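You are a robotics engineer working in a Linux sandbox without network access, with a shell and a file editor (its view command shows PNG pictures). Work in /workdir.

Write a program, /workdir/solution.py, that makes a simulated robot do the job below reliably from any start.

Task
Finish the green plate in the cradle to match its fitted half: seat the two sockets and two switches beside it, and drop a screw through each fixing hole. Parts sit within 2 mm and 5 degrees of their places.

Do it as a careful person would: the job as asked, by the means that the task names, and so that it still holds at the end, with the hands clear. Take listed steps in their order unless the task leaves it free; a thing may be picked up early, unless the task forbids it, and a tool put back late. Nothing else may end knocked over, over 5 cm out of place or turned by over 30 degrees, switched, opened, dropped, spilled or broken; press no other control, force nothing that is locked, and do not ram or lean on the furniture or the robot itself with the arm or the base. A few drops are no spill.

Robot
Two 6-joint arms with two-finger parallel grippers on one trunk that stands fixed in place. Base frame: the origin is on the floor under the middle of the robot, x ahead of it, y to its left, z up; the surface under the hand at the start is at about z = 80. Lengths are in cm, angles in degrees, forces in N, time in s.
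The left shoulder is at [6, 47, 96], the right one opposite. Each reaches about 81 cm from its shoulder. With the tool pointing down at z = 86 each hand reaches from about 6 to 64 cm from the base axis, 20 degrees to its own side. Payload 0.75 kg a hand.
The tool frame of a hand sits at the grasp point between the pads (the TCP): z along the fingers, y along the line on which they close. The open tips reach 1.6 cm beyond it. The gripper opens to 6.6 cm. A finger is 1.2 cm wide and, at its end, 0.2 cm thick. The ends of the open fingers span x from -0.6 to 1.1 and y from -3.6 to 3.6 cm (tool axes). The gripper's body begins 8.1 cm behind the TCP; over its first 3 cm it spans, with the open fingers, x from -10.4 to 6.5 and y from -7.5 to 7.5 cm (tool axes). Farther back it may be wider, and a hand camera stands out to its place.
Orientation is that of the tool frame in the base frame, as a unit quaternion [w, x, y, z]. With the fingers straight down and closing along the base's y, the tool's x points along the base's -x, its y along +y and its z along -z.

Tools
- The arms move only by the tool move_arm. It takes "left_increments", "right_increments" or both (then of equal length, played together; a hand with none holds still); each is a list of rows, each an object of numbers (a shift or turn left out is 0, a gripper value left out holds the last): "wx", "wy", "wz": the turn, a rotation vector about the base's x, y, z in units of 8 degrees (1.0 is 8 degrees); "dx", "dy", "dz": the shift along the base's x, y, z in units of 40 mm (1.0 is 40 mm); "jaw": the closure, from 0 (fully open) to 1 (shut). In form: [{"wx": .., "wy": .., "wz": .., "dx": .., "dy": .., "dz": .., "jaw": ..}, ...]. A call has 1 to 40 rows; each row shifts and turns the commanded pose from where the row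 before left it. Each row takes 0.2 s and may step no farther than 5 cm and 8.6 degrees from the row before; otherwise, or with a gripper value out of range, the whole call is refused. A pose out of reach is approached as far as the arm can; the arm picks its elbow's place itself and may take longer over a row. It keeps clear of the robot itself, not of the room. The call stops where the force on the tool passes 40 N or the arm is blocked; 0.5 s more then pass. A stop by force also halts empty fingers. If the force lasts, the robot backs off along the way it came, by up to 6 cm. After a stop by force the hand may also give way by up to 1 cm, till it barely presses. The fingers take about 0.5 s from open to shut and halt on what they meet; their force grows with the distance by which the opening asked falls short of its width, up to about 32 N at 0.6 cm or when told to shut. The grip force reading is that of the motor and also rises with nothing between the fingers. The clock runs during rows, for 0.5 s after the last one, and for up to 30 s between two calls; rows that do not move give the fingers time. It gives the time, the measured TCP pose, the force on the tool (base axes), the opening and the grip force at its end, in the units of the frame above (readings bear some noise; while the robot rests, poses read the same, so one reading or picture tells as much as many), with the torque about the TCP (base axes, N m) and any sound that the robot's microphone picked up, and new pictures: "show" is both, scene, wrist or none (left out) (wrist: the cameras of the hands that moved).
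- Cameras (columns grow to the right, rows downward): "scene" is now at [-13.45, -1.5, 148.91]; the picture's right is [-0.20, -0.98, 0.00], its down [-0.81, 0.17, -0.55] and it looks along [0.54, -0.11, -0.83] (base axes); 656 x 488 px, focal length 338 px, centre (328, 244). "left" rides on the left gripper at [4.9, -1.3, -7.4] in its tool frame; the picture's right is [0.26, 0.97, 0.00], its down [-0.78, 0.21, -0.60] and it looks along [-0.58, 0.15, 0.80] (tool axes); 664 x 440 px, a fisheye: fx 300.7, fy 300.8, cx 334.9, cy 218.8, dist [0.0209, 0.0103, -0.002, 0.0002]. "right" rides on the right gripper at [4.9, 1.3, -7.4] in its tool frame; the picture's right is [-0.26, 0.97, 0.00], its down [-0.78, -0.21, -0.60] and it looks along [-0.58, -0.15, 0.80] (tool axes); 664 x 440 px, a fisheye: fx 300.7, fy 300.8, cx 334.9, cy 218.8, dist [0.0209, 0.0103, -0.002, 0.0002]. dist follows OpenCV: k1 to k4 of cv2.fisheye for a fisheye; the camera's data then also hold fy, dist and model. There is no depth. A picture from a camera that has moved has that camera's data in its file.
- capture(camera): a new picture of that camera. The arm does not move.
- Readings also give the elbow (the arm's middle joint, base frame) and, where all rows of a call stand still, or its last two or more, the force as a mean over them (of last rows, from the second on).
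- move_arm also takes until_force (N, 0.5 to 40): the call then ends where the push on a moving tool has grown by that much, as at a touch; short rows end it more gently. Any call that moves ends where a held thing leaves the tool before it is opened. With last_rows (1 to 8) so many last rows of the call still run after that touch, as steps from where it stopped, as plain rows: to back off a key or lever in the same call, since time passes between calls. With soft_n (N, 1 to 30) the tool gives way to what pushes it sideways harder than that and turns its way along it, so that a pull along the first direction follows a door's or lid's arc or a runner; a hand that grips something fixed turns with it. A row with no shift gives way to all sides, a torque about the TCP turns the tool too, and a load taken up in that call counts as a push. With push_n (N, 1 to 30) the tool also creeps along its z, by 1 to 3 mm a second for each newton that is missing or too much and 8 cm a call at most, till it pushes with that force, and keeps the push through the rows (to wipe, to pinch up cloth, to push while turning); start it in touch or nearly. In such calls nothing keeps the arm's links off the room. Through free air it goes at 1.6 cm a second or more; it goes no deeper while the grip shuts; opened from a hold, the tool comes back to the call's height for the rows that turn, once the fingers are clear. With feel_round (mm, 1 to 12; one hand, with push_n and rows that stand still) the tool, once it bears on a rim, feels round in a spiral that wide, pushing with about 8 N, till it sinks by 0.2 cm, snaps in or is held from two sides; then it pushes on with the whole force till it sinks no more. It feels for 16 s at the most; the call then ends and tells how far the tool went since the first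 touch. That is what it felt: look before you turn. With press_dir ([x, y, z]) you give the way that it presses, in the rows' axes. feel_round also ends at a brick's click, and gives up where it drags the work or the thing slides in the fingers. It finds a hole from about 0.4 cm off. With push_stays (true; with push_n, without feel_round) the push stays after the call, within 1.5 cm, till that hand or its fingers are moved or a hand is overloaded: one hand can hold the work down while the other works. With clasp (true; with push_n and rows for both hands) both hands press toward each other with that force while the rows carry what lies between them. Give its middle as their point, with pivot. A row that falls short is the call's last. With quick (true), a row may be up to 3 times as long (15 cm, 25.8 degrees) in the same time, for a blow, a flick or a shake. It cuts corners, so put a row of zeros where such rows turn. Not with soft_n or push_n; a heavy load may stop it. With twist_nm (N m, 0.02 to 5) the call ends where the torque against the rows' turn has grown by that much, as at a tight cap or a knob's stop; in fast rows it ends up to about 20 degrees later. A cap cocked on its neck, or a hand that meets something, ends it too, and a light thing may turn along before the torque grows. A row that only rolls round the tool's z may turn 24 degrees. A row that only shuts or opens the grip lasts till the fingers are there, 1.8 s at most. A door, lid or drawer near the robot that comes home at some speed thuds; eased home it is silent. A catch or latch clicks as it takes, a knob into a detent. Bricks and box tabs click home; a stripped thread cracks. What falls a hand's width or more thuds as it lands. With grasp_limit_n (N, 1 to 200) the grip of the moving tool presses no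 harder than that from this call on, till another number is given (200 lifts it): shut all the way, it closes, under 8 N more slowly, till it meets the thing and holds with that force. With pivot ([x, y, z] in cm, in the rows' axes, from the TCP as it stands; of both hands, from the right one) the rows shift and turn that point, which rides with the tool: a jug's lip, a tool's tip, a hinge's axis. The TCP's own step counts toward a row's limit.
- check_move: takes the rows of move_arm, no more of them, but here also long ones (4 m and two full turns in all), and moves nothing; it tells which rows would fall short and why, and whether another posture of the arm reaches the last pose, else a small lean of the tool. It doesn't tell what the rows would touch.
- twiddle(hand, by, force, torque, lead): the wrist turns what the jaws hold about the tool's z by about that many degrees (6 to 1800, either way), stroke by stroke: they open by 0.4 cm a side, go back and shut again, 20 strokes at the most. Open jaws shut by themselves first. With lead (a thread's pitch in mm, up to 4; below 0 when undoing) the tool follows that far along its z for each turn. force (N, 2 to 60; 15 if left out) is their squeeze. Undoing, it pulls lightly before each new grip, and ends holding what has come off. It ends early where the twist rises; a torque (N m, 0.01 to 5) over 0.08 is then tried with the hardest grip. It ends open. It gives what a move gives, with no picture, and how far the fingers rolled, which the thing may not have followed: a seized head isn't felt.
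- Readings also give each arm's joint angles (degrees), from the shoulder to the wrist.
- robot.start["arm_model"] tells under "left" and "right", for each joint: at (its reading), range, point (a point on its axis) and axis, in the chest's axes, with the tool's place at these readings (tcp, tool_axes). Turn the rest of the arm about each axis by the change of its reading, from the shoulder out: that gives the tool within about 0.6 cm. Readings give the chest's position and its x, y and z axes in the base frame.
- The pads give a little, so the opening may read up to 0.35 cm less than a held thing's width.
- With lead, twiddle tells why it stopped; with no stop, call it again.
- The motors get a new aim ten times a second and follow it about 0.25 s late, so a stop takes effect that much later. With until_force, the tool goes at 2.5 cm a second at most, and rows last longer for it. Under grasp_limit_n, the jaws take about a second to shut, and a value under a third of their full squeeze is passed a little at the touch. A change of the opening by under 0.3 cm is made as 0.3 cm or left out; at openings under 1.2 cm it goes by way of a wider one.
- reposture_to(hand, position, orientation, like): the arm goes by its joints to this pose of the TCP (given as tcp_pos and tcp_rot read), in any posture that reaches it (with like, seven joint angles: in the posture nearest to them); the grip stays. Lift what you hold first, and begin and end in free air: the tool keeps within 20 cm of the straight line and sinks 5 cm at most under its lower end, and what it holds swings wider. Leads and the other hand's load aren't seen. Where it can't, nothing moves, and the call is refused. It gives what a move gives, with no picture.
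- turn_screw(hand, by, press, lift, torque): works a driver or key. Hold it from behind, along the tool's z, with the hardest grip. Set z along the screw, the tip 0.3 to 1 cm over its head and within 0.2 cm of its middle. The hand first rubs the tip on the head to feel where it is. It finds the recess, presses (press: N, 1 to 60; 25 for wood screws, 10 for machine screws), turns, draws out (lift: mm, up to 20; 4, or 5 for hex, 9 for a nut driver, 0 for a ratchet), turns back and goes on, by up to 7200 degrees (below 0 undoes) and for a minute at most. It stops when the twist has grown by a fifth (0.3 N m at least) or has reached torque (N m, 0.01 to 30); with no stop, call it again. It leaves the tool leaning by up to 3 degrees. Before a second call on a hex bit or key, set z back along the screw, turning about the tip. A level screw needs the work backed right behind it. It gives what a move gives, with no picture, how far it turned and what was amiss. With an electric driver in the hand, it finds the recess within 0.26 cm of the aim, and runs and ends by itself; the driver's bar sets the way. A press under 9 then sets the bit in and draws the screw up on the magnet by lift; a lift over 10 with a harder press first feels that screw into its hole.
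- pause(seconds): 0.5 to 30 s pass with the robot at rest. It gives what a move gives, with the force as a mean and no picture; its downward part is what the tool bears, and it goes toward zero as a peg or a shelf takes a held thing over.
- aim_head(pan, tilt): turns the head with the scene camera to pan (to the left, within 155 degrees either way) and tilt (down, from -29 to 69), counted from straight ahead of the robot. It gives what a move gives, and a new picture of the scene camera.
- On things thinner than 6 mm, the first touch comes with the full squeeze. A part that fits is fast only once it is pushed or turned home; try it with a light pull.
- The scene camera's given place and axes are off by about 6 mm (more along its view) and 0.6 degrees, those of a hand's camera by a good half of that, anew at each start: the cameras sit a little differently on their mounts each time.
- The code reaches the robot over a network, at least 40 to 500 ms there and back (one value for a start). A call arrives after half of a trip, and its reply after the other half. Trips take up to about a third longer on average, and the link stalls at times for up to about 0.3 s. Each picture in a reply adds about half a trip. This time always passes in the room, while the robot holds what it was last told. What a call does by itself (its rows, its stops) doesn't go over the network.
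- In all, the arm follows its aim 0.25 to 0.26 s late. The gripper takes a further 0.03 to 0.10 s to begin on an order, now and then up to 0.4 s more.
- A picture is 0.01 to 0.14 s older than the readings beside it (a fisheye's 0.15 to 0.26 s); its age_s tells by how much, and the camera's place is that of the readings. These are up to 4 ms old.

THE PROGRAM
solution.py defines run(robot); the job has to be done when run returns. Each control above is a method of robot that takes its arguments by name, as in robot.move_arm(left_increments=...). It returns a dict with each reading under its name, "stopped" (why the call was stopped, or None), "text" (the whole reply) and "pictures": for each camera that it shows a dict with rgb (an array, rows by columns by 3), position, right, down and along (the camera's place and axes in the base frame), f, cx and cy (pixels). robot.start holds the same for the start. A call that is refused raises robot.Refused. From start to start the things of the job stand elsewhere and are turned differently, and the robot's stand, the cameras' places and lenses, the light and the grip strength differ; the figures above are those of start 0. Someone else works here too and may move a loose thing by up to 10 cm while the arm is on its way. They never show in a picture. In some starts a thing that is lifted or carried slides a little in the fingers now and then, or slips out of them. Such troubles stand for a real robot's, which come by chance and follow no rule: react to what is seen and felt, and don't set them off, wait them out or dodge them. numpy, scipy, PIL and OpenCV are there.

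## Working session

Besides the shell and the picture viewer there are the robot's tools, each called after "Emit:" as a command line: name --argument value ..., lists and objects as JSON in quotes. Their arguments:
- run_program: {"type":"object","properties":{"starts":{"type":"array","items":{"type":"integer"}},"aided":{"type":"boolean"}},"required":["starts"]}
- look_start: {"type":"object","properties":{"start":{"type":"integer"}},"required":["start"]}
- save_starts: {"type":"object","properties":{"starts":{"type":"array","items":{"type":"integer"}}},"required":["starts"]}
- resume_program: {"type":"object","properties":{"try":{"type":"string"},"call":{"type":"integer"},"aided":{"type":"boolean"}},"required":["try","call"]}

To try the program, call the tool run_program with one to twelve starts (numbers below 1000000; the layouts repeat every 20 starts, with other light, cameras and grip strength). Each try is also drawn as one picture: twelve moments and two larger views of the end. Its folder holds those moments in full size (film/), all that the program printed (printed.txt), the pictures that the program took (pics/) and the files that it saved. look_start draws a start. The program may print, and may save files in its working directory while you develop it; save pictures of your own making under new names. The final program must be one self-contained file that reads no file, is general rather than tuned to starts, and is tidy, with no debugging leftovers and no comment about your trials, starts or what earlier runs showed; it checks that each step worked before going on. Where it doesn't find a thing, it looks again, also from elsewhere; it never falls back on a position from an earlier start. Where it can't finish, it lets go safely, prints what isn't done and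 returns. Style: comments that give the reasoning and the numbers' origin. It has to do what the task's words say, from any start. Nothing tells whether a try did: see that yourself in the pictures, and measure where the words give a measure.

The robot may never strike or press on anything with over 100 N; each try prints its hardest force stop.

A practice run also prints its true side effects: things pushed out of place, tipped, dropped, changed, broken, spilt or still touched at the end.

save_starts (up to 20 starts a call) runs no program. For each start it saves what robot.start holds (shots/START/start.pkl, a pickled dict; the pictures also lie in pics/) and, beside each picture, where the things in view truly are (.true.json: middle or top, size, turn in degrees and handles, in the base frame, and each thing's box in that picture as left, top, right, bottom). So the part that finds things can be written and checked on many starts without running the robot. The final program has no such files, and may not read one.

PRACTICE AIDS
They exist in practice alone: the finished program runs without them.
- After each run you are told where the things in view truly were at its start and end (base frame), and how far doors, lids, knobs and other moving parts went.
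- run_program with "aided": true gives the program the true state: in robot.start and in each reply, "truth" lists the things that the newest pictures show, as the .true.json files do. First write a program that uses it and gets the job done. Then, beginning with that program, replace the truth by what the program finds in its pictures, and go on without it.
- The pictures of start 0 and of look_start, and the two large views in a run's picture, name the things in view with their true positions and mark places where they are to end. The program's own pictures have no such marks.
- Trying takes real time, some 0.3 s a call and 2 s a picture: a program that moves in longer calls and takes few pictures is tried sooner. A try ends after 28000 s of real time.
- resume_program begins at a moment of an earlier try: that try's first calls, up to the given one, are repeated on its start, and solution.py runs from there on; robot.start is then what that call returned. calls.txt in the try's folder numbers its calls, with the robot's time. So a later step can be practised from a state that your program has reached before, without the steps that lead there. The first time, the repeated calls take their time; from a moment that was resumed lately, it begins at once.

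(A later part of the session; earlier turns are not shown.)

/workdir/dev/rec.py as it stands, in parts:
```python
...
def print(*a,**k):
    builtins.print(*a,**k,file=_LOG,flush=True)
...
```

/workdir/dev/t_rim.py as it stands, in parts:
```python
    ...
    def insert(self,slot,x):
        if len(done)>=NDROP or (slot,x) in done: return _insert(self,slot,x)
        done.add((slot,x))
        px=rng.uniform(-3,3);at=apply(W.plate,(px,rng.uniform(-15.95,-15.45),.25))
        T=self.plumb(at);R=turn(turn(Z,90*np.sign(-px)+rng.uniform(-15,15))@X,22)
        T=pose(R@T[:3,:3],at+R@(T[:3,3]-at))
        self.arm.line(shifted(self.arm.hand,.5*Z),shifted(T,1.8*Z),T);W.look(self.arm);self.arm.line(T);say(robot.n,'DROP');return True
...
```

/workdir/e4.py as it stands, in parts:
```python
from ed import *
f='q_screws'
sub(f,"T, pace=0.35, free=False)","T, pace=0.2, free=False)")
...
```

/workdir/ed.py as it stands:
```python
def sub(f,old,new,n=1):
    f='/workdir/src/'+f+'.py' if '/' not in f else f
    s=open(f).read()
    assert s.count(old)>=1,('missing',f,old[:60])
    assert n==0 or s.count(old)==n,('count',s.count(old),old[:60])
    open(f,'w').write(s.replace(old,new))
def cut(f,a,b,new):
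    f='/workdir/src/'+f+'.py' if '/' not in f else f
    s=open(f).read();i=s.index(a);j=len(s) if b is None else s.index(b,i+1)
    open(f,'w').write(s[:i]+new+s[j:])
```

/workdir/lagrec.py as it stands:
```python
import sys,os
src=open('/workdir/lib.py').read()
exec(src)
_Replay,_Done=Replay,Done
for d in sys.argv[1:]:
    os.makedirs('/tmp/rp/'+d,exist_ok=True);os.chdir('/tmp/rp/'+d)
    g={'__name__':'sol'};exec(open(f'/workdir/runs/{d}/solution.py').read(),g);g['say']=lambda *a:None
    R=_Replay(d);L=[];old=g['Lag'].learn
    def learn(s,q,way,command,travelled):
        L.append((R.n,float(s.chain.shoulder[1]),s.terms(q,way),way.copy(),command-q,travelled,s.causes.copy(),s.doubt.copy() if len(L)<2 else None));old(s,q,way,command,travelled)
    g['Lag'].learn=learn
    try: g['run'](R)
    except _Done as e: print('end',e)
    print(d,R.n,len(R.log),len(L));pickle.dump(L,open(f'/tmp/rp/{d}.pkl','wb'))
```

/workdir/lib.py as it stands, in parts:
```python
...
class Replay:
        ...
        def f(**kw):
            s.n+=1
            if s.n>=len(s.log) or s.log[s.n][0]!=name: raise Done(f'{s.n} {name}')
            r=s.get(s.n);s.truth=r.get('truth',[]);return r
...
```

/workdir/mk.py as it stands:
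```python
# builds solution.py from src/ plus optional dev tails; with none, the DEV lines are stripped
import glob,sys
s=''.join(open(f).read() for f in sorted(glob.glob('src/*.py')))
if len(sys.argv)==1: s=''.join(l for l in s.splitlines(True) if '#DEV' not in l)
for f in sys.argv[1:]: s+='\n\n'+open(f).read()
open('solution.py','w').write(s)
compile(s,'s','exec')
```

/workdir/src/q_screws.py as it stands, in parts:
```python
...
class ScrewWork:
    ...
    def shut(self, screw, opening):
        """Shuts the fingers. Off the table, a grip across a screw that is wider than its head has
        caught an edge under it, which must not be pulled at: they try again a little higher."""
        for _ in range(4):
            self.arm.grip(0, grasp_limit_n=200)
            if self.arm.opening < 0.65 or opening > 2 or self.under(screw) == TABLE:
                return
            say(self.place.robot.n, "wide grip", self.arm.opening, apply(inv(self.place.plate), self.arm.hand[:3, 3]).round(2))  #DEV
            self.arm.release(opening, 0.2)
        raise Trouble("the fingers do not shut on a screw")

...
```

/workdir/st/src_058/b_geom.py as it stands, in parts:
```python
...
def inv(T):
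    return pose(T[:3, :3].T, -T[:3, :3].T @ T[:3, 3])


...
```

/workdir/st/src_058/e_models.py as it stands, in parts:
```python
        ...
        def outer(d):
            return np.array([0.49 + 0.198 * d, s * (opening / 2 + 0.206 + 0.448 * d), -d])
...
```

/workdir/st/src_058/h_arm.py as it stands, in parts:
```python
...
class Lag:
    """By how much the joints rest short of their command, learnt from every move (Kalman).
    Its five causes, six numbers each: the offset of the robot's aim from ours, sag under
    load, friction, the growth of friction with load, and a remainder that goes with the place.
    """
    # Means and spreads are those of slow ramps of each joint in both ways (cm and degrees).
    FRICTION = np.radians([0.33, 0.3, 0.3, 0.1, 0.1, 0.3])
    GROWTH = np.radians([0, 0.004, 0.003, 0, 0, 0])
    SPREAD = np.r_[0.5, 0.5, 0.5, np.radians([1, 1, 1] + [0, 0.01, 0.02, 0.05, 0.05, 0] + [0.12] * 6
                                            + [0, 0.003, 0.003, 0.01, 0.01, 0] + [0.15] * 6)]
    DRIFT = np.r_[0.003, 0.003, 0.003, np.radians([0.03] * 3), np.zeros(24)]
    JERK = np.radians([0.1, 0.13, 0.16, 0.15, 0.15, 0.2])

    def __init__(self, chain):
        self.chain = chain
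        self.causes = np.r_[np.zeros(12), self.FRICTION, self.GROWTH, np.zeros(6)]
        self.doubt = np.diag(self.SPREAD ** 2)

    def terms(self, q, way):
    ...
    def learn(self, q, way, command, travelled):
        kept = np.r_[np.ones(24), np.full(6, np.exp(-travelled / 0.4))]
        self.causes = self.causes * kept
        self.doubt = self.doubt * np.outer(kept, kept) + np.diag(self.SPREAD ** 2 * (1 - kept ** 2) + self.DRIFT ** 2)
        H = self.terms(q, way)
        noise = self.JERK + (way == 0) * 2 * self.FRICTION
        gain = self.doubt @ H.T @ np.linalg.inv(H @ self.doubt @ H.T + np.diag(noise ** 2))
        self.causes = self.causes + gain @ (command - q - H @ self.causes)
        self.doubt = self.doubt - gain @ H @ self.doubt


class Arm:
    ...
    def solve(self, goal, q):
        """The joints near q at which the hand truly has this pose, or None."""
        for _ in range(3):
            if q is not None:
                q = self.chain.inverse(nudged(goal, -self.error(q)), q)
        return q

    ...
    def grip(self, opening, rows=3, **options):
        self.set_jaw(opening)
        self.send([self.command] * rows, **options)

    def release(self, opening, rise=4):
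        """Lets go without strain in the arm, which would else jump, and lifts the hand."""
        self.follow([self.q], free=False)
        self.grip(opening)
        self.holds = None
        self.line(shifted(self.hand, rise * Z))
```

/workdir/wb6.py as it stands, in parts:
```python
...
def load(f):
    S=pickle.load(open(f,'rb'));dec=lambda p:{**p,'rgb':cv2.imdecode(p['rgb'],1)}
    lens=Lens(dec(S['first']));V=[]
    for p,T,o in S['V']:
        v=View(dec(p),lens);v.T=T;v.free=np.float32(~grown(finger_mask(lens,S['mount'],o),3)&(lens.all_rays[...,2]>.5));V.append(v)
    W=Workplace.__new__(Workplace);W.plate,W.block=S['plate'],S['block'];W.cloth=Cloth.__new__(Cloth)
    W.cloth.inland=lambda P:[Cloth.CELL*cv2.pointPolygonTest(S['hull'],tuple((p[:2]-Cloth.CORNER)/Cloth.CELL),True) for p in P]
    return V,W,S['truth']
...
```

```bash
cd /workdir && sleep 45; cat /tmp/a1.txt; cat > lagev.py <<'EOF'
exec(open('/workdir/lib.py').read())
def ev(d,gate,which,show=None):
    L=[l for l in pickle.load(open(f'/tmp/rp/{d}.pkl','rb')) if l[1]<0]
    x=L[0][6];P=L[0][7] if L[0][7] is not None else np.diag(Lag.SPREAD**2);out=[]
    for n,_,H,way,y,trav,_,_ in L:
        kept=np.r_[np.ones(24),np.full(6,np.exp(-trav/.4))];x=x*kept
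        P=P*np.outer(kept,kept)+np.diag(Lag.SPREAD**2*(1-kept**2)+Lag.DRIFT**2)
        N=np.diag((Lag.JERK+(way==0)*2*Lag.FRICTION)**2);miss=y-H@x
        s=miss@np.linalg.solve(H@P@H.T+N,miss)
        if s>gate:
            P=P+np.diag(Lag.SPREAD**2*which)*min(s/gate,10)
        K=P@H.T@np.linalg.inv(H@P@H.T+N);x=x+K@miss;P=P-K@H@P
        e=np.linalg.lstsq(H[:,:6],miss*(way!=0),rcond=None)[0]
        out.append((n,s,np.linalg.norm(e[:3])))
    return np.array(out)
off=np.r_[np.ones(6),np.zeros(24)]
for d in sorted(f[8:-4] for f in glob.glob('/tmp/rp/*.pkl')):
    a=ev(d,1e9,off);print(d,'s pct',np.percentile(a[:,1],[50,90,99,100]).round(),'n>40',(a[:,1]>40).sum())
    for gate,w in ((1e9,off),(30,off*.2),(40,off*.2),(40,off),(60,off),(100,off)):
        b=ev(d,gate,w);print('   ',gate,w[0],np.percentile(b[5:,2],[50,90,97]).round(3),b[5:,2].mean().round(3))
a=ev('063_start1013',1e9,off);b=ev('063_start1013',60,off)
m=(a[:,0]>355)&(a[:,0]<420);print(np.c_[a[m],b[m,1:]].round(2))
EOF
python3 lagev.py
```

```text
063_start1013 860 861 441
062_start1011 575 576 264
057_start1001 442 443 225
057_start1002 610 611 293
057_start1001 s pct [ 11.  63. 182. 445.] n>40 30
    1000000000.0 1.0 [0.166 0.325 0.385] 0.183
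    30 0.2 [0.145 0.331 0.404] 0.179
    40 0.2 [0.151 0.333 0.407] 0.181
    40 1.0 [0.155 0.334 0.401] 0.182
    60 1.0 [0.152 0.337 0.402] 0.182
    100 1.0 [0.158 0.37  0.47 ] 0.193
057_start1002 s pct [ 13.  73. 197. 250.] n>40 55
    1000000000.0 1.0 [0.175 0.37  0.495] 0.198
    30 0.2 [0.147 0.277 0.358] 0.163
    40 0.2 [0.146 0.279 0.358] 0.164
    40 1.0 [0.15  0.301 0.389] 0.171
    60 1.0 [0.155 0.293 0.36 ] 0.17
    100 1.0 [0.161 0.305 0.407] 0.179
057_start1009 s pct [ 22. 154. 372. 552.] n>40 101
    1000000000.0 1.0 [0.233 0.452 0.616] 0.264
    30 0.2 [0.144 0.299 0.405] 0.172
    40 0.2 [0.151 0.301 0.42 ] 0.179
    40 1.0 [0.154 0.298 0.432] 0.178
    60 1.0 [0.164 0.324 0.437] 0.191
    100 1.0 [0.176 0.337 0.435] 0.196
057_start1011 s pct [ 10.  59. 189. 242.] n>40 27
    1000000000.0 1.0 [0.149 0.292 0.366] 0.167
    30 0.2 [0.139 0.261 0.338] 0.153
    40 0.2 [0.137 0.265 0.339] 0.156
    40 1.0 [0.139 0.272 0.337] 0.154
    60 1.0 [0.145 0.298 0.429] 0.169
    100 1.0 [0.153 0.308 0.422] 0.169
057_start404 s pct [  9.  53. 142. 301.] n>40 30
    1000000000.0 1.0 [0.148 0.289 0.424] 0.167
    30 0.2 [0.136 0.249 0.356] 0.154
    40 0.2 [0.14  0.249 0.367] 0.154
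    40 1.0 [0.145 0.26  0.423] 0.161
    60 1.0 [0.141 0.264 0.399] 0.158
    100 1.0 [0.141 0.336 0.451] 0.173
057_start405 s pct [  9.  69. 176. 300.] n>40 40
    1000000000.0 1.0 [0.155 0.319 0.444] 0.179
    30 0.2 [0.152 0.337 0.402] 0.177
    40 0.2 [0.156 0.325 0.408] 0.176
    40 1.0 [0.16  0.348 0.425] 0.184
    60 1.0 [0.153 0.356 0.418] 0.18
    100 1.0 [0.168 0.345 0.424] 0.185
062_start1011 s pct [ 16. 103. 227. 369.] n>40 72
    1000000000.0 1.0 [0.166 0.33  0.439] 0.19
    30 0.2 [0.155 0.341 0.453] 0.179
    40 0.2 [0.158 0.337 0.459] 0.178
    40 1.0 [0.153 0.356 0.485] 0.187
    60 1.0 [0.16  0.374 0.485] 0.197
    100 1.0 [0.172 0.364 0.471] 0.198
063_start1013 s pct [   23.   240.  2522. 66010.] n>40 167
    1000000000.0 1.0 [0.352 1.776 2.868] 0.693
    30 0.2 [0.18  0.394 0.585] 0.243
    40 0.2 [0.181 0.404 0.608] 0.245
    40 1.0 [0.188 0.411 0.645] 0.251
    60 1.0 [0.183 0.415 0.648] 0.251
    100 1.0 [0.184 0.435 0.676] 0.255
[[  356.       6.22     0.11     5.       0.08]
 [  358.       4.92     0.1      5.14     0.08]
 [  360.   66009.66     7.   64564.85     7.  ]
 [  362.   13222.39     3.44 18979.59     2.92]
 [  365.    2697.58     1.71    26.95     0.44]
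 [  367.    3499.1      3.81   545.27     0.74]
 [  369.    2871.84     4.07   280.88     1.37]
 [  371.    1677.7      4.49   250.59     0.6 ]
 [  373.    1475.69     4.11   313.84     0.37]
 [  375.     594.75     2.7     10.55     0.16]
 [  377.     422.78     2.7      8.64     0.35]
 [  379.    1952.96     3.8     95.98     0.36]
 [  381.     481.62     1.96    73.68     0.37]
 [  382.     240.38     1.17     8.16     0.09]
 [  383.     197.44     1.16    22.05     0.28]
 [  384.     194.12     1.03    59.16     0.39]
 [  385.      93.68     0.73     4.03     0.04]
 [  386.      78.37     0.6      3.39     0.05]
 [  387.     139.89     0.75    65.99     0.3 ]
 [  388.      72.12     0.71     6.17     0.11]
 [  389.      59.84     0.54     7.5      0.11]
 [  390.      45.97     0.46     7.67     0.07]
 [  393.     545.69     2.87   240.61     0.63]
 [  395.     147.88     1.87     0.96     0.07]
 [  397.      41.85     1.35     5.26     0.31]
 [  399.     194.39     2.31    44.22     0.51]
 [  401.      89.3      1.09    16.64     0.26]
 [  402.      21.49     0.48    18.35     0.15]
 [  403.      46.26     0.57    22.74     0.21]
 [  404.      12.4      0.35     7.68     0.09]
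 [  407.      26.81     0.35    18.56     0.23]
 [  408.      17.68     0.42     9.93     0.21]
 [  409.       9.77     0.38     7.32     0.16]
 [  410.      17.97     0.25    26.59     0.17]
 [  413.      54.09     1.2     11.37     0.13]
 [  415.      33.17     0.81    41.01     0.13]
 [  417.      43.49     1.27     4.34     0.11]
 [  419.     146.67     1.99    57.17     0.46]]
```

```bash
cd /workdir && (python3 lagrec.py 054_start197 054_start199 054_start281 054_start282 > /tmp/a1.txt 2>&1 &) ; python3 lagrec.py 054_start283 054_start284 054_start285 054_start286 057_start1013; cat /tmp/a1.txt
```

```text
054_start283 392 393 195
054_start284 601 602 291
054_start285 423 424 216
054_start286 408 409 197
057_start1013 450 451 228
054_start197 475 476 243
054_start199 412 413 209
054_start281 597 598 293
054_start282 463 464 225
```

```bash
cd /workdir && cat > lagev.py <<'EOF'
exec(open('/workdir/lib.py').read())
D={f[8:-4]:[l for l in pickle.load(open(f,'rb')) if l[1]<0] for f in sorted(glob.glob('/tmp/rp/*.pkl'))}
def ev(d,f):
    L=D[d]
    x=L[0][6];P=np.diag(Lag.SPREAD**2);out=[]
    for n,_,H,way,y,trav,_,_ in L:
        kept=np.r_[np.ones(24),np.full(6,np.exp(-trav/.4))];x=x*kept
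        P=P*np.outer(kept,kept)+np.diag(Lag.SPREAD**2*(1-kept**2)+Lag.DRIFT**2)
        N=np.diag((Lag.JERK+(way==0)*2*Lag.FRICTION)**2);miss=y-H@x
        s=miss@np.linalg.solve(H@P@H.T+N,miss)
        P=P+np.diag(f(s))
        K=P@H.T@np.linalg.inv(H@P@H.T+N);x=x+K@miss;P=P-K@H@P
        e=np.linalg.lstsq(H[:,:6],miss*(way!=0),rcond=None)[0]
        out.append((n,s,np.linalg.norm(e[:3]),trav))
    return np.array(out)[5:]
off=np.r_[np.ones(6),np.zeros(24)]*Lag.SPREAD**2;rem=np.r_[np.zeros(24),np.ones(6)]*Lag.SPREAD**2
rot=np.r_[0,0,0,np.ones(3),np.zeros(24)]*Lag.SPREAD**2;fr=np.r_[np.zeros(12),np.ones(6),np.zeros(12)]*Lag.SPREAD**2
V={'base':lambda s:0*off}
for nm,w in (('off',off),('rem',rem*10),('all',Lag.SPREAD**2),('rot',rot),('off+rem',off+10*rem)):
  for g in (12,20,30):
    for c in (.001,.003,.01):
        V[f'{nm} {g} {c}']=lambda s,w=w,g=g,c=c:w*c*max(s-g,0)
for k,f in V.items():
    A={d:ev(d,f) for d in D};a=np.vstack([v for d,v in A.items() if d<'06']);sm=a[:,3]<.06
    b=A['063_start1013']
    print(f'{k:18}','small',a[sm,2].mean().round(3),np.percentile(a[sm,2],95).round(3),'big',a[~sm,2].mean().round(3),np.percentile(a[~sm,2],95).round(3),'worst run',max(v[:,2].mean() for d,v in A.items() if d<'06').round(3),'063',b[:,2].mean().round(3))
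EOF
python3 lagev.py
```

```text
base               small 0.151 0.336 big 0.228 0.493 worst run 0.264 063 0.688
off 12 0.001       small 0.14 0.312 big 0.199 0.41 worst run 0.192 063 0.249
off 12 0.003       small 0.141 0.315 big 0.194 0.402 worst run 0.186 063 0.24
off 12 0.01        small 0.142 0.32 big 0.193 0.392 worst run 0.184 063 0.239
off 20 0.001       small 0.14 0.314 big 0.201 0.411 worst run 0.197 063 0.253
off 20 0.003       small 0.14 0.311 big 0.196 0.401 worst run 0.192 063 0.242
off 20 0.01        small 0.141 0.319 big 0.196 0.401 worst run 0.19 063 0.239
off 30 0.001       small 0.14 0.314 big 0.205 0.411 worst run 0.198 063 0.261
off 30 0.003       small 0.139 0.309 big 0.2 0.412 worst run 0.197 063 0.251
off 30 0.01        small 0.14 0.315 big 0.198 0.399 worst run 0.196 063 0.246
rem 12 0.001       small 0.146 0.317 big 0.222 0.473 worst run 0.247 063 0.695
rem 12 0.003       small 0.145 0.316 big 0.22 0.478 worst run 0.246 063 0.718
rem 12 0.01        small 0.145 0.321 big 0.22 0.498 worst run 0.255 063 0.736
rem 20 0.001       small 0.147 0.321 big 0.222 0.473 worst run 0.247 063 0.697
rem 20 0.003       small 0.145 0.318 big 0.22 0.478 worst run 0.246 063 0.72
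rem 20 0.01        small 0.145 0.315 big 0.219 0.498 worst run 0.252 063 0.739
rem 30 0.001       small 0.147 0.323 big 0.223 0.473 worst run 0.248 063 0.699
rem 30 0.003       small 0.145 0.317 big 0.22 0.477 worst run 0.247 063 0.722
rem 30 0.01        small 0.145 0.315 big 0.219 0.493 worst run 0.25 063 0.742
all 12 0.001       small 0.142 0.33 big 0.219 0.452 worst run 0.218 063 0.376
all 12 0.003       small 0.146 0.343 big 0.221 0.465 worst run 0.218 063 0.395
all 12 0.01        small 0.153 0.375 big 0.23 0.493 worst run 0.226 063 0.436
all 20 0.001       small 0.142 0.328 big 0.221 0.462 worst run 0.222 063 0.383
all 20 0.003       small 0.145 0.344 big 0.224 0.473 worst run 0.225 063 0.416
all 20 0.01        small 0.153 0.375 big 0.236 0.511 worst run 0.236 063 0.455
all 30 0.001       small 0.142 0.329 big 0.223 0.457 worst run 0.224 063 0.391
all 30 0.003       small 0.146 0.347 big 0.23 0.494 worst run 0.228 063 0.427
all 30 0.01        small 0.153 0.373 big 0.248 0.56 worst run 0.245 063 0.466
rot 12 0.001       small 0.137 0.307 big 0.196 0.436 worst run 0.226 063 0.616
rot 12 0.003       small 0.136 0.303 big 0.19 0.417 worst run 0.219 063 0.608
rot 12 0.01        small 0.136 0.301 big 0.186 0.415 worst run 0.215 063 0.606
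rot 20 0.001       small 0.137 0.302 big 0.199 0.442 worst run 0.23 063 0.62
rot 20 0.003       small 0.136 0.307 big 0.194 0.428 worst run 0.223 063 0.613
rot 20 0.01        small 0.137 0.303 big 0.19 0.428 worst run 0.219 063 0.607
rot 30 0.001       small 0.137 0.3 big 0.201 0.448 worst run 0.231 063 0.624
rot 30 0.003       small 0.136 0.303 big 0.198 0.437 worst run 0.226 063 0.619
rot 30 0.01        small 0.136 0.301 big 0.195 0.439 worst run 0.222 063 0.615
off+rem 12 0.001   small 0.141 0.32 big 0.203 0.411 worst run 0.195 063 0.25
off+rem 12 0.003   small 0.142 0.322 big 0.2 0.413 worst run 0.191 063 0.243
off+rem 12 0.01    small 0.144 0.334 big 0.201 0.416 worst run 0.189 063 0.243
off+rem 20 0.001   small 0.141 0.315 big 0.205 0.412 worst run 0.199 063 0.254
off+rem 20 0.003   small 0.142 0.317 big 0.202 0.417 worst run 0.197 063 0.246
off+rem 20 0.01    small 0.143 0.333 big 0.202 0.424 worst run 0.197 063 0.247
off+rem 30 0.001   small 0.141 0.317 big 0.208 0.419 worst run 0.199 063 0.26
off+rem 30 0.003   small 0.141 0.318 big 0.205 0.423 worst run 0.198 063 0.256
off+rem 30 0.01    small 0.141 0.319 big 0.206 0.429 worst run 0.199 063 0.254
```

```bash
cd /workdir && python3 - <<'EOF'
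s=open('lagev.py').read()
a=s.index("for nm,w in");b=s.index("for k,f in V")
s=s[:a]+'''
for r in (0,.06,.1,.15,.25):
  for g,c in ((1e9,0),(20,.001),(20,.003),(40,.002)):
    V[f'{r} {g:.0f} {c}']=lambda s,r=r,g=g,c=c:rot*r*r+off*c*max(s-g,0)
'''+s[b:]
s=s.replace("        s=miss@","        P=P+np.diag(f(0))\n        s=miss@").replace("P=P+np.diag(f(s))","P=P+np.diag(f(s)-f(0))")
exec(s)
EOF
```

```text
base               small 0.151 0.336 big 0.228 0.493 worst run 0.264 063 0.688
0 1000000000 0     small 0.151 0.336 big 0.228 0.493 worst run 0.264 063 0.688
0 20 0.001         small 0.14 0.314 big 0.201 0.411 worst run 0.197 063 0.253
0 20 0.003         small 0.14 0.311 big 0.196 0.401 worst run 0.192 063 0.242
0 40 0.002         small 0.14 0.313 big 0.204 0.417 worst run 0.196 063 0.26
0.06 1000000000 0  small 0.143 0.306 big 0.213 0.456 worst run 0.242 063 0.655
0.06 20 0.001      small 0.139 0.306 big 0.198 0.401 worst run 0.192 063 0.252
0.06 20 0.003      small 0.139 0.304 big 0.193 0.393 worst run 0.189 063 0.242
0.06 40 0.002      small 0.138 0.298 big 0.199 0.402 worst run 0.19 063 0.254
0.1 1000000000 0   small 0.139 0.297 big 0.204 0.443 worst run 0.235 063 0.638
0.1 20 0.001       small 0.138 0.305 big 0.193 0.397 worst run 0.187 063 0.249
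0.1 20 0.003       small 0.138 0.298 big 0.189 0.386 worst run 0.184 063 0.242
0.1 40 0.002       small 0.138 0.304 big 0.194 0.388 worst run 0.186 063 0.247
0.15 1000000000 0  small 0.137 0.292 big 0.195 0.438 worst run 0.228 063 0.626
0.15 20 0.001      small 0.137 0.302 big 0.186 0.378 worst run 0.183 063 0.243
0.15 20 0.003      small 0.137 0.301 big 0.185 0.377 worst run 0.18 063 0.239
0.15 40 0.002      small 0.137 0.306 big 0.187 0.383 worst run 0.181 063 0.241
0.25 1000000000 0  small 0.136 0.284 big 0.184 0.411 worst run 0.219 063 0.614
0.25 20 0.001      small 0.135 0.293 big 0.172 0.352 worst run 0.175 063 0.233
0.25 20 0.003      small 0.136 0.301 big 0.174 0.357 worst run 0.175 063 0.232
0.25 40 0.002      small 0.135 0.289 big 0.172 0.354 worst run 0.176 063 0.232
```

```bash
cd /workdir && python3 - <<'EOF'
s=open('lagev.py').read()
a=s.index("for nm,w in");b=s.index("for k,f in V")
s=s[:a]+'''
tr=np.r_[1,1,1,np.zeros(27)]
for r in (.25,.4,.6,1):
 for t in (0,.015,.03):
  for g,c in ((20,.002),(40,.002)):
    V[f'{r} {t} {g:.0f} {c}']=lambda s,r=r,g=g,c=c,t=t:tr*t*t+rot*r*r+off*c*max(s-g,0)
'''+s[b:]
s=s.replace("        s=miss@","        P=P+np.diag(f(0))\n        s=miss@").replace("P=P+np.diag(f(s))","P=P+np.diag(f(s)-f(0))")
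s=s.replace("trav))\n    return","trav,np.degrees(np.linalg.norm(e[3:]))))\n    return").replace("'worst run'","'rot',a[:,4].mean().round(2),'worst run'")
exec(s)
EOF
```

```text
base               small 0.151 0.336 big 0.228 0.493 rot 0.65 worst run 0.264 063 0.688
0.25 0 20 0.002    small 0.136 0.298 big 0.173 0.361 rot 0.59 worst run 0.175 063 0.233
0.25 0 40 0.002    small 0.135 0.289 big 0.172 0.354 rot 0.59 worst run 0.176 063 0.232
0.25 0.015 20 0.002 small 0.136 0.301 big 0.175 0.364 rot 0.59 worst run 0.176 063 0.233
0.25 0.015 40 0.002 small 0.135 0.296 big 0.174 0.356 rot 0.59 worst run 0.177 063 0.233
0.25 0.03 20 0.002 small 0.137 0.306 big 0.178 0.371 rot 0.59 worst run 0.178 063 0.235
0.25 0.03 40 0.002 small 0.137 0.299 big 0.178 0.361 rot 0.59 worst run 0.178 063 0.235
0.4 0 20 0.002     small 0.134 0.284 big 0.16 0.328 rot 0.6 worst run 0.168 063 0.224
0.4 0 40 0.002     small 0.134 0.279 big 0.164 0.341 rot 0.6 worst run 0.177 063 0.224
0.4 0.015 20 0.002 small 0.135 0.286 big 0.163 0.326 rot 0.6 worst run 0.17 063 0.225
0.4 0.015 40 0.002 small 0.134 0.284 big 0.163 0.328 rot 0.6 worst run 0.168 063 0.224
0.4 0.03 20 0.002  small 0.136 0.292 big 0.166 0.336 rot 0.6 worst run 0.172 063 0.227
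0.4 0.03 40 0.002  small 0.136 0.29 big 0.166 0.333 rot 0.6 worst run 0.172 063 0.226
0.6 0 20 0.002     small 0.134 0.281 big 0.155 0.319 rot 0.61 worst run 0.164 063 0.221
0.6 0 40 0.002     small 0.134 0.281 big 0.162 0.352 rot 0.61 worst run 0.183 063 0.223
0.6 0.015 20 0.002 small 0.134 0.289 big 0.156 0.317 rot 0.61 worst run 0.166 063 0.221
0.6 0.015 40 0.002 small 0.134 0.289 big 0.158 0.324 rot 0.61 worst run 0.166 063 0.222
0.6 0.03 20 0.002  small 0.136 0.288 big 0.159 0.327 rot 0.61 worst run 0.17 063 0.223
0.6 0.03 40 0.002  small 0.136 0.288 big 0.16 0.327 rot 0.61 worst run 0.17 063 0.223
1 0 20 0.002       small 0.134 0.283 big 0.153 0.316 rot 0.62 worst run 0.165 063 0.221
1 0 40 0.002       small 0.135 0.283 big 0.161 0.348 rot 0.62 worst run 0.187 063 0.226
1 0.015 20 0.002   small 0.135 0.288 big 0.154 0.32 rot 0.62 worst run 0.166 063 0.221
1 0.015 40 0.002   small 0.135 0.288 big 0.155 0.323 rot 0.62 worst run 0.166 063 0.223
1 0.03 20 0.002    small 0.136 0.288 big 0.156 0.327 rot 0.62 worst run 0.17 063 0.223
1 0.03 40 0.002    small 0.136 0.288 big 0.157 0.327 rot 0.62 worst run 0.17 063 0.224
```

```bash
cd /workdir && cat > /tmp/e3.py <<'EOF'
import sys; sys.path.insert(0,'/workdir')
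from ed import *
sub('h_arm','np.radians([0.03] * 3), np.zeros(24)]','np.radians([0.4] * 3), np.zeros(24)]')
sub('h_arm','''        noise = self.JERK + (way == 0) * 2 * self.FRICTION
        gain = self.doubt @ H.T @ np.linalg.inv(H @ self.doubt @ H.T + np.diag(noise ** 2))
        self.causes = self.causes + gain @ (command - q - H @ self.causes)
''','''        noise = np.diag((self.JERK + (way == 0) * 2 * self.FRICTION) ** 2)
        miss = command - q - H @ self.causes
        # A miss far beyond chance (chi squared over 20) goes to the offset, which is as soon unlearnt again.
        surprise = miss @ np.linalg.solve(H @ self.doubt @ H.T + noise, miss)
        self.doubt[:6, :6] += np.diag(self.SPREAD[:6] ** 2) * max(surprise - 20, 0) / 1000
        gain = self.doubt @ H.T @ np.linalg.inv(H @ self.doubt @ H.T + noise)
        self.causes = self.causes + gain @ miss
''')
sub('q_screws','''        for _ in range(4):
            self.arm.grip(0, grasp_limit_n=200)''','''        for rise in (0.2, 0.25, 0.3, 0.4):
            self.arm.grip(0, grasp_limit_n=200)''')
sub('q_screws','self.arm.release(opening, 0.2)','self.arm.release(opening, rise)')
EOF
python3 /tmp/e3.py; python3 mk.py dev/rec.py dev/t_full.py; df -h /workdir | tail -1; du -sh runs
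```

```text
/dev/vda        252G   13G   69G  16% /
9.4G	runs
```

Emit:
run_program --starts '[1022,1009,1002,1001,501,503,506,507]' --aided true

```text
start 1022: the program ran to its end; ended at 995 s after 400 calls; force stops 0; side effects: none; picture: runs/064_start1022/film.png
truly, at the start (base frame, cm): six amp socket middle [36.2, 5.6, 81.0], turned -54.0 degrees; fixing screw middle [23.8, -37.0, 80.9], turned 25.0 degrees; piano switch middle [30.9, 20.6, 81.2], turned -67.0 degrees; fixing screw middle [29.3, -43.1, 80.9], turned 51.0 degrees; piano switch middle [34.0, 14.1, 81.2], turned 3.0 degrees; six amp socket middle [26.4, 8.3, 81.0], turned 28.0 degrees; half-fitted plate middle [37.8, -20.0, 82.4], turned -90.0 degrees; cover plate middle [56.8, -38.4, 80.1], turned 164.0 degrees
truly, at the end (base frame, cm): six amp socket middle [37.7, -31.6, 82.3], turned -90.0 degrees; fixing screw middle [35.4, -28.1, 82.6], turned 113.0 degrees; fixing screw middle [40.0, -31.6, 82.6], turned -110.0 degrees; piano switch middle [37.7, -28.1, 82.5], turned -90.0 degrees; fixing screw middle [40.0, -25.8, 82.6], turned 38.0 degrees; fixing screw middle [40.0, -28.1, 82.6], turned 102.0 degrees; piano switch middle [37.7, -25.8, 82.5], turned -90.0 degrees; fixing screw middle [35.4, -31.6, 82.6], turned 150.0 degrees; fixing screw middle [35.5, -22.3, 82.6], turned -69.0 degrees; six amp socket middle [37.8, -22.3, 82.3], turned -90.0 degrees; fixing screw middle [40.1, -22.4, 82.6], turned -54.0 degrees; fixing screw middle [35.5, -25.9, 82.6], turned 41.0 degrees; half-fitted plate middle [37.8, -20.0, 82.4], turned -90.0 degrees; cover plate middle [56.8, -38.4, 80.1], turned 164.0 degrees; upturned back box middle [75.1, -7.7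, 82.3], turned -143.0 degrees; fan regulator knob middle [79.5, -14.7, 86.4], turned to 0.0 degrees (shut 0.0, open 240.0)
truly, parts that move: fan regulator knob turns from 0 (shut) to 240 (open) degrees: 0 at the start, 0 to 0 on the way, 0 at the end; red fan regulator board second rocker turns from -8 (shut) to 8 (open) degrees: -8 at the start, -8 to -8 on the way, -8 at the end
VERDICT OK

start 1009: the program ran to its end; ended at 930 s after 420 calls; force stops 0; side effects: none; picture: runs/064_start1009/film.png
truly, at the start (base frame, cm): six amp socket middle [48.6, -3.4, 81.0], turned -93.0 degrees; fixing screw middle [46.1, -25.6, 80.9], turned -83.0 degrees; piano switch middle [29.9, 7.4, 81.2], turned 49.0 degrees; piano switch middle [45.9, 10.6, 81.2], turned -105.0 degrees; six amp socket middle [39.1, 4.1, 81.0], turned -179.0 degrees; half-fitted plate middle [37.8, -20.0, 82.4], turned -90.0 degrees
truly, at the end (base frame, cm): six amp socket middle [37.7, -31.7, 82.3], turned -90.0 degrees; fixing screw middle [40.1, -31.7, 82.6], turned -52.0 degrees; fixing screw middle [35.5, -28.2, 82.6], turned -117.0 degrees; piano switch middle [37.8, -25.8, 82.5], turned 90.0 degrees; fixing screw middle [35.5, -22.4, 82.6], turned -16.0 degrees; fixing screw middle [40.1, -25.9, 82.6], turned 107.0 degrees; piano switch middle [37.8, -28.2, 82.5], turned -90.0 degrees; fixing screw middle [35.4, -31.7, 82.6], turned 59.0 degrees; fixing screw middle [40.0, -22.4, 82.6], turned -44.0 degrees; six amp socket middle [37.8, -22.4, 82.3], turned -90.0 degrees; fixing screw middle [40.1, -28.2, 82.6], turned -167.0 degrees; fixing screw middle [35.5, -25.8, 82.6], turned 97.0 degrees; half-fitted plate middle [37.8, -20.0, 82.4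], turned -90.0 degrees; cover plate middle [56.8, -38.4, 80.1], turned 164.0 degrees; upturned back box middle [75.1, -7.6, 82.3], turned -143.0 degrees; fan regulator knob middle [79.5, -14.7, 86.4], turned to 0.0 degrees (shut 0.0, open 240.0)
truly, parts that move: fan regulator knob turns from 0 (shut) to 240 (open) degrees: 0 at the start, 0 to 0 on the way, 0 at the end; red fan regulator board second rocker turns from -8 (shut) to 8 (open) degrees: -8 at the start, -8 to -8 on the way, -8 at the end; red fan regulator board first rocker turns from -8 (shut) to 8 (open) degrees: -8 at the start, -8 to -8 on the way, -8 at the end
VERDICT OK

start 1002: the program ran to its end; ended at 871 s after 407 calls; force stops 0; side effects: none; picture: runs/064_start1002/film.png
truly, at the start (base frame, cm): six amp socket middle [36.2, 5.6, 81.0], turned -54.0 degrees; fixing screw middle [23.8, -37.0, 80.9], turned 25.0 degrees; piano switch middle [30.9, 20.6, 81.2], turned -67.0 degrees; piano switch middle [34.0, 14.1, 81.2], turned 3.0 degrees; six amp socket middle [26.4, 8.3, 81.0], turned 28.0 degrees; half-fitted plate middle [37.8, -20.0, 82.4], turned -90.0 degrees
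truly, at the end (base frame, cm): six amp socket middle [37.8, -31.7, 82.3], turned -90.0 degrees; fixing screw middle [35.4, -28.2, 82.6], turned 104.0 degrees; fixing screw middle [35.5, -31.7, 82.6], turned -107.0 degrees; piano switch middle [37.7, -28.2, 82.5], turned -90.0 degrees; fixing screw middle [35.5, -25.9, 82.6], turned 44.0 degrees; fixing screw middle [40.1, -28.2, 82.6], turned 93.0 degrees; piano switch middle [37.8, -25.9, 82.5], turned -90.0 degrees; fixing screw middle [40.0, -31.7, 82.6], turned 123.0 degrees; fixing screw middle [35.5, -22.3, 82.6], turned -70.0 degrees; six amp socket middle [37.8, -22.3, 82.3], turned -90.0 degrees; fixing screw middle [40.1, -22.3, 82.6], turned -68.0 degrees; fixing screw middle [40.1, -25.9, 82.6], turned 18.0 degrees; half-fitted plate middle [37.8, -20.0, 82.4], turned -90.0 degrees; cover plate middle [56.8, -38.4, 80.1], turned 164.0 degrees; upturned back box middle [75.1, -7.7, 82.3], turned -143.0 degrees; fan regulator knob middle [79.5, -14.7, 86.4], turned to 0.0 degrees (shut 0.0, open 240.0)
truly, parts that move: fan regulator knob turns from 0 (shut) to 240 (open) degrees: 0 at the start, 0 to 0 on the way, 0 at the end
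VERDICT OK

start 1001: the program ran to its end; ended at 1238 s after 491 calls; force stops 0; side effects: none; picture: runs/064_start1001/film.png
truly, at the start (base frame, cm): six amp socket middle [55.8, 3.3, 81.0], turned -116.0 degrees; fixing screw middle [31.6, -38.4, 80.8], turned 172.0 degrees; fixing screw middle [29.1, -42.0, 80.9], turned 72.0 degrees; piano switch middle [24.7, 18.3, 81.2], turned -94.0 degrees; fixing screw middle [23.7, -46.0, 80.9], turned 114.0 degrees; fixing screw middle [29.2, -36.5, 80.9], turned -85.0 degrees; piano switch middle [39.9, 10.5, 81.2], turned 72.0 degrees; six amp socket middle [27.3, 8.7, 81.0], turned 172.0 degrees; half-fitted plate middle [37.8, -15.0, 82.4], turned -90.0 degrees; cover plate middle [56.8, -33.4, 80.1], turned 164.0 degrees; upturned back box middle [75.1, -2.7, 82.3], turned -143.0 degrees
truly, at the end (base frame, cm): six amp socket middle [37.8, -26.7, 82.3], turned -89.0 degrees; fixing screw middle [40.0, -26.6, 82.6], turned -164.0 degrees; fixing screw middle [35.4, -20.9, 82.6], turned 69.0 degrees; piano switch middle [37.8, -23.2, 82.5], turned -90.0 degrees; fixing screw middle [35.5, -23.2, 82.6], turned 140.0 degrees; fixing screw middle [40.1, -23.2, 82.6], turned -43.0 degrees; piano switch middle [37.8, -20.9, 82.5], turned -90.0 degrees; fixing screw middle [40.0, -20.9, 82.6], turned -77.0 degrees; fixing screw middle [35.5, -17.4, 82.6], turned -61.0 degrees; six amp socket middle [37.8, -17.4, 82.3], turned -90.0 degrees; fixing screw middle [40.0, -17.4, 82.6], turned -59.0 degrees; fixing screw middle [35.5, -26.7, 82.6], turned -11.0 degrees; half-fitted plate middle [37.8, -15.0, 82.4], turned -90.0 degrees; cover plate middle [56.8, -33.4, 80.1], turned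 164.0 degrees; upturned back box middle [75.1, -2.7, 82.3], turned -143.0 degrees; fan regulator knob middle [79.5, -9.7, 86.4], turned to 0.0 degrees (shut 0.0, open 240.0)
truly, parts that move: fan regulator knob turns from 0 (shut) to 240 (open) degrees: 0 at the start, 0 to 0 on the way, 0 at the end; red fan regulator board second rocker turns from -8 (shut) to 8 (open) degrees: -8 at the start, -8 to -8 on the way, -8 at the end; red fan regulator board first rocker turns from -8 (shut) to 8 (open) degrees: -8 at the start, -8 to -8 on the way, -8 at the end
319 the right hand has met something
404 the right arm stopped in row 3 (right hand): the held thing left the tool
437 there is no free side of the block to turn the screw against
VERDICT OK

start 501: the program ran to its end; ended at 910 s after 412 calls; force stops 0; side effects: none; picture: runs/064_start501/film.png
truly, at the start (base frame, cm): six amp socket middle [55.8, 3.3, 81.0], turned -116.0 degrees; fixing screw middle [31.6, -38.4, 80.8], turned 172.0 degrees; fixing screw middle [29.1, -42.0, 80.9], turned 72.0 degrees; piano switch middle [24.7, 18.3, 81.2], turned -94.0 degrees; fixing screw middle [23.7, -46.0, 80.9], turned 114.0 degrees; fixing screw middle [29.2, -36.5, 80.9], turned -85.0 degrees; piano switch middle [39.9, 10.5, 81.2], turned 72.0 degrees; fixing screw middle [36.3, -40.1, 81.7], turned -90.0 degrees; six amp socket middle [27.3, 8.7, 81.0], turned 172.0 degrees; half-fitted plate middle [37.8, -15.0, 82.4], turned -90.0 degrees; cover plate middle [56.8, -33.4, 80.1], turned 164.0 degrees; upturned back box middle [75.1, -2.7, 82.3], turned -143.0 degrees
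truly, at the end (base frame, cm): six amp socket middle [37.8, -26.7, 82.3], turned -90.0 degrees; fixing screw middle [40.1, -26.7, 82.6], turned -147.0 degrees; fixing screw middle [35.5, -20.9, 82.6], turned 127.0 degrees; piano switch middle [37.8, -23.1, 82.5], turned -91.0 degrees; fixing screw middle [35.5, -23.1, 82.6], turned 142.0 degrees; fixing screw middle [40.1, -23.1, 82.6], turned -54.0 degrees; piano switch middle [37.8, -20.9, 82.5], turned -91.0 degrees; fixing screw middle [40.1, -20.9, 82.6], turned -71.0 degrees; fixing screw middle [35.4, -17.4, 82.6], turned -48.0 degrees; six amp socket middle [37.8, -17.4, 82.3], turned -90.0 degrees; fixing screw middle [40.0, -17.4, 82.6], turned -59.0 degrees; fixing screw middle [35.5, -26.7, 82.6], turned -130.0 degrees; half-fitted plate middle [37.8, -15.0, 82.4], turned -90.0 degrees; cover plate middle [56.8, -33.4, 80.1], turned 164.0 degrees; upturned back box middle [75.1, -2.7, 82.3], turned -143.0 degrees; fan regulator knob middle [79.5, -9.7, 86.4], turned to 0.0 degrees (shut 0.0, open 240.0)
truly, parts that move: fan regulator knob turns from 0 (shut) to 240 (open) degrees: 0 at the start, 0 to 0 on the way, 0 at the end; red fan regulator board second rocker turns from -8 (shut) to 8 (open) degrees: -8 at the start, -8 to -8 on the way, -8 at the end; red fan regulator board first rocker turns from -8 (shut) to 8 (open) degrees: -8 at the start, -8 to -8 on the way, -8 at the end
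VERDICT OK

start 503: the program ran to its end; ended at 838 s after 393 calls; force stops 0; side effects: none; picture: runs/064_start503/film.png
truly, at the start (base frame, cm): six amp socket middle [65.1, -10.7, 81.0], turned -55.0 degrees; fixing screw middle [33.2, -52.6, 80.9], turned -78.0 degrees; piano switch middle [38.6, 5.7, 81.2], turned 29.0 degrees; piano switch middle [46.7, 9.7, 81.2], turned 167.0 degrees; fixing screw middle [46.3, -50.1, 81.7], turned -90.0 degrees; six amp socket middle [46.6, -1.6, 81.0], turned -100.0 degrees; fixing screw middle [38.1, -56.9, 80.9], turned -107.0 degrees; half-fitted plate middle [47.8, -25.0, 82.4], turned -90.0 degrees
truly, at the end (base frame, cm): six amp socket middle [47.8, -36.7, 82.3], turned -90.0 degrees; fixing screw middle [45.5, -36.7, 82.6], turned -31.0 degrees; fixing screw middle [45.5, -27.4, 82.6], turned -109.0 degrees; piano switch middle [47.8, -30.9, 82.5], turned 89.0 degrees; fixing screw middle [45.5, -30.8, 82.6], turned 62.0 degrees; fixing screw middle [50.1, -33.2, 82.6], turned 66.0 degrees; piano switch middle [47.8, -33.2, 82.5], turned 90.0 degrees; fixing screw middle [50.1, -36.7, 82.6], turned -98.0 degrees; fixing screw middle [50.1, -27.3, 82.6], turned -55.0 degrees; six amp socket middle [47.8, -27.4, 82.3], turned -90.0 degrees; fixing screw middle [50.1, -30.9, 82.6], turned -56.0 degrees; fixing screw middle [45.5, -33.1, 82.6], turned -121.0 degrees; half-fitted plate middle [47.8, -25.0, 82.4], turned -90.0 degrees; cover plate middle [66.8, -43.4, 80.1], turned 164.0 degrees; upturned back box middle [85.1, -12.6, 82.3], turned -143.0 degrees; fan regulator knob middle [89.5, -19.7, 86.4], turned to 0.0 degrees (shut 0.0, open 240.0)
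truly, parts that move: fan regulator knob turns from 0 (shut) to 240 (open) degrees: 0 at the start, 0 to 0 on the way, 0 at the end; blue switchboard second rocker turns from -8 (shut) to 8 (open) degrees: -8 at the start, -8 to -8 on the way, -8 at the end; red fan regulator board second rocker turns from -8 (shut) to 8 (open) degrees: -8 at the start, -8 to -8 on the way, -8 at the end; red fan regulator board first rocker turns from -8 (shut) to 8 (open) degrees: -8 at the start, -8 to -8 on the way, -8 at the end
VERDICT OK

start 506: the program ran to its end; ended at 858 s after 388 calls; force stops 0; side effects: none; picture: runs/064_start506/film.png
truly, at the start (base frame, cm): six amp socket middle [43.4, 0.3, 81.0], turned 60.0 degrees; fixing screw middle [24.7, -36.5, 80.9], turned 37.0 degrees; fixing screw middle [22.2, -54.4, 80.9], turned -10.0 degrees; piano switch middle [33.3, 3.9, 81.2], turned -19.0 degrees; fixing screw middle [27.2, -54.5, 80.9], turned 57.0 degrees; piano switch middle [42.8, 12.7, 81.2], turned -135.0 degrees; six amp socket middle [25.9, -8.1, 81.0], turned 148.0 degrees; half-fitted plate middle [37.8, -25.0, 82.4], turned -90.0 degrees
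truly, at the end (base frame, cm): six amp socket middle [37.7, -36.7, 82.3], turned -90.0 degrees; fixing screw middle [35.5, -30.8, 82.6], turned 121.0 degrees; fixing screw middle [40.0, -36.7, 82.6], turned 34.0 degrees; piano switch middle [37.8, -30.8, 82.5], turned -91.0 degrees; fixing screw middle [40.0, -27.3, 82.6], turned -43.0 degrees; fixing screw middle [35.4, -27.3, 82.6], turned 167.0 degrees; piano switch middle [37.7, -33.1, 82.5], turned 91.0 degrees; fixing screw middle [40.1, -30.9, 82.6], turned 149.0 degrees; fixing screw middle [35.5, -36.7, 82.6], turned 4.0 degrees; six amp socket middle [37.7, -27.3, 82.3], turned -90.0 degrees; fixing screw middle [35.4, -33.2, 82.6], turned -136.0 degrees; fixing screw middle [40.0, -33.1, 82.6], turned -112.0 degrees; half-fitted plate middle [37.8, -25.0, 82.4], turned -90.0 degrees; cover plate middle [56.8, -43.4, 80.1], turned 164.0 degrees; upturned back box middle [75.1, -12.6, 82.3], turned -143.0 degrees; fan regulator knob middle [79.5, -19.7, 86.4], turned to 0.0 degrees (shut 0.0, open 240.0)
truly, parts that move: fan regulator knob turns from 0 (shut) to 240 (open) degrees: 0 at the start, 0 to 0 on the way, 0 at the end; red fan regulator board second rocker turns from -8 (shut) to 8 (open) degrees: -8 at the start, -8 to -8 on the way, -8 at the end; red fan regulator board first rocker turns from -8 (shut) to 8 (open) degrees: -8 at the start, -8 to -8 on the way, -8 at the end
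VERDICT OK

start 507: the program ran to its end; ended at 1172 s after 547 calls; force stops 0; side effects: none; picture: runs/064_start507/film.png
truly, at the start (base frame, cm): six amp socket middle [54.6, -22.5, 81.0], turned 35.0 degrees; fixing screw middle [37.1, -45.9, 80.2], turned -52.0 degrees; piano switch middle [41.6, -1.3, 81.2], turned -66.0 degrees; fixing screw middle [31.8, -57.8, 80.9], turned -84.0 degrees; piano switch middle [51.0, -8.0, 81.2], turned -166.0 degrees; six amp socket middle [30.7, -15.6, 81.0], turned -83.0 degrees; fixing screw middle [33.6, -60.3, 80.9], turned -95.0 degrees; half-fitted plate middle [42.8, -30.0, 82.4], turned -90.0 degrees; cover plate middle [61.8, -48.4, 80.1], turned 164.0 degrees
truly, at the end (base frame, cm): six amp socket middle [42.8, -41.6, 82.3], turned -89.0 degrees; fixing screw middle [40.6, -41.7, 82.6], turned 54.0 degrees; fixing screw middle [45.1, -41.6, 82.6], turned 25.0 degrees; piano switch middle [42.9, -35.8, 82.5], turned -91.0 degrees; fixing screw middle [40.6, -35.8, 82.6], turned -74.0 degrees; fixing screw middle [40.5, -38.1, 82.6], turned -134.0 degrees; piano switch middle [42.9, -38.1, 82.5], turned -90.0 degrees; fixing screw middle [40.5, -32.3, 82.6], turned -54.0 degrees; fixing screw middle [45.1, -32.3, 82.6], turned -55.0 degrees; six amp socket middle [42.8, -32.3, 82.3], turned -90.0 degrees; fixing screw middle [45.1, -38.1, 82.6], turned 167.0 degrees; fixing screw middle [45.2, -35.9, 82.6], turned -24.0 degrees; half-fitted plate middle [42.8, -30.0, 82.4], turned -90.0 degrees; cover plate middle [61.8, -48.4, 80.1], turned 164.0 degrees; upturned back box middle [80.1, -17.6, 82.3], turned -143.0 degrees; fan regulator knob middle [84.5, -24.7, 86.4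], turned to 0.0 degrees (shut 0.0, open 240.0)
truly, parts that move: fan regulator knob turns from 0 (shut) to 240 (open) degrees: 0 at the start, 0 to 0 on the way, 0 at the end; red fan regulator board second rocker turns from -8 (shut) to 8 (open) degrees: -8 at the start, -8 to -8 on the way, -8 at the end; red fan regulator board first rocker turns from -8 (shut) to 8 (open) degrees: -8 at the start, -8 to -8 on the way, -8 at the end
174 the switch has moved
421 a screw is not down in its hole
VERDICT OK
```

```bash
cd /workdir && cp st/final_058.py solution.py && cat > stats.py <<'EOF'
import glob,sys,re,numpy as np
for p in sys.argv[1:]:
    for f in sorted(glob.glob(f'runs/{p}*/log.txt')):
        t=open(f).read()
        pk=np.array([[float(x) for x in m.split()] for m in re.findall(r'peck \d+ \[(.*?)\]',t)])
        print(f[5:-8],'settle0',t.count('settle 0'),'all',t.count('settle '),'pecks',len(pk),'rms',np.sqrt((pk[:,:2]**2).mean(0)).round(2),'held',t.count('  held'),'straighten',t.count('straighten'),'grasp',t.count('\ngrasp'),'down',t.count('  down'),'again',t.count('Trying'))
EOF
python3 stats.py 054 057 064; grep -v "  state\|look " runs/064_start1001/log.txt | awk '/===== 30[0-9]/{p=1} p' | cut -c1-200 | head -60
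```

```text
054_start197 settle0 52 all 107 pecks 9 rms [0.11 0.06] held 9 straighten 3 grasp 9 down 8 again 1
054_start199 settle0 47 all 98 pecks 11 rms [0.09 0.11] held 9 straighten 1 grasp 8 down 8 again 0
054_start281 settle0 69 all 113 pecks 8 rms [0.09 0.08] held 8 straighten 5 grasp 15 down 8 again 7
054_start282 settle0 52 all 80 pecks 8 rms [0.08 0.07] held 9 straighten 3 grasp 8 down 8 again 1
054_start283 settle0 46 all 82 pecks 8 rms [0.06 0.05] held 8 straighten 0 grasp 8 down 8 again 0
054_start284 settle0 66 all 110 pecks 10 rms [0.13 0.09] held 13 straighten 7 grasp 9 down 8 again 2
054_start285 settle0 47 all 97 pecks 8 rms [0.08 0.04] held 8 straighten 1 grasp 8 down 8 again 0
054_start286 settle0 46 all 77 pecks 9 rms [0.09 0.07] held 8 straighten 2 grasp 8 down 8 again 1
057_start1001 settle0 51 all 103 pecks 9 rms [0.08 0.06] held 9 straighten 4 grasp 8 down 8 again 0
057_start1002 settle0 65 all 104 pecks 10 rms [0.06 0.04] held 13 straighten 7 grasp 13 down 8 again 4
057_start1009 settle0 57 all 100 pecks 8 rms [0.08 0.03] held 8 straighten 1 grasp 12 down 8 again 5
057_start1011 settle0 46 all 82 pecks 8 rms [0.09 0.06] held 10 straighten 3 grasp 8 down 8 again 1
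057_start1013 settle0 49 all 100 pecks 9 rms [0.08 0.06] held 8 straighten 0 grasp 8 down 8 again 0
057_start404 settle0 55 all 100 pecks 8 rms [0.09 0.08] held 12 straighten 6 grasp 8 down 8 again 0
057_start405 settle0 47 all 89 pecks 8 rms [0.08 0.07] held 8 straighten 1 grasp 8 down 8 again 2
064_start1001 settle0 57 all 105 pecks 8 rms [0.06 0.06] held 8 straighten 3 grasp 12 down 8 again 3
064_start1002 settle0 48 all 75 pecks 8 rms [0.1  0.05] held 8 straighten 2 grasp 8 down 8 again 0
064_start1009 settle0 48 all 78 pecks 8 rms [0.06 0.03] held 8 straighten 1 grasp 10 down 8 again 0
064_start1022 settle0 48 all 66 pecks 8 rms [0.06 0.07] held 8 straighten 2 grasp 8 down 8 again 0
064_start501 settle0 49 all 73 pecks 8 rms [0.06 0.05] held 9 straighten 3 grasp 8 down 8 again 0
064_start503 settle0 46 all 79 pecks 8 rms [0.06 0.06] held 8 straighten 0 grasp 8 down 8 again 0
064_start506 settle0 45 all 76 pecks 8 rms [0.08 0.03] held 8 straighten 2 grasp 8 down 8 again 0
064_start507 settle0 54 all 127 pecks 11 rms [0.12 0.08] held 10 straighten 2 grasp 10 down 9 again 2
```

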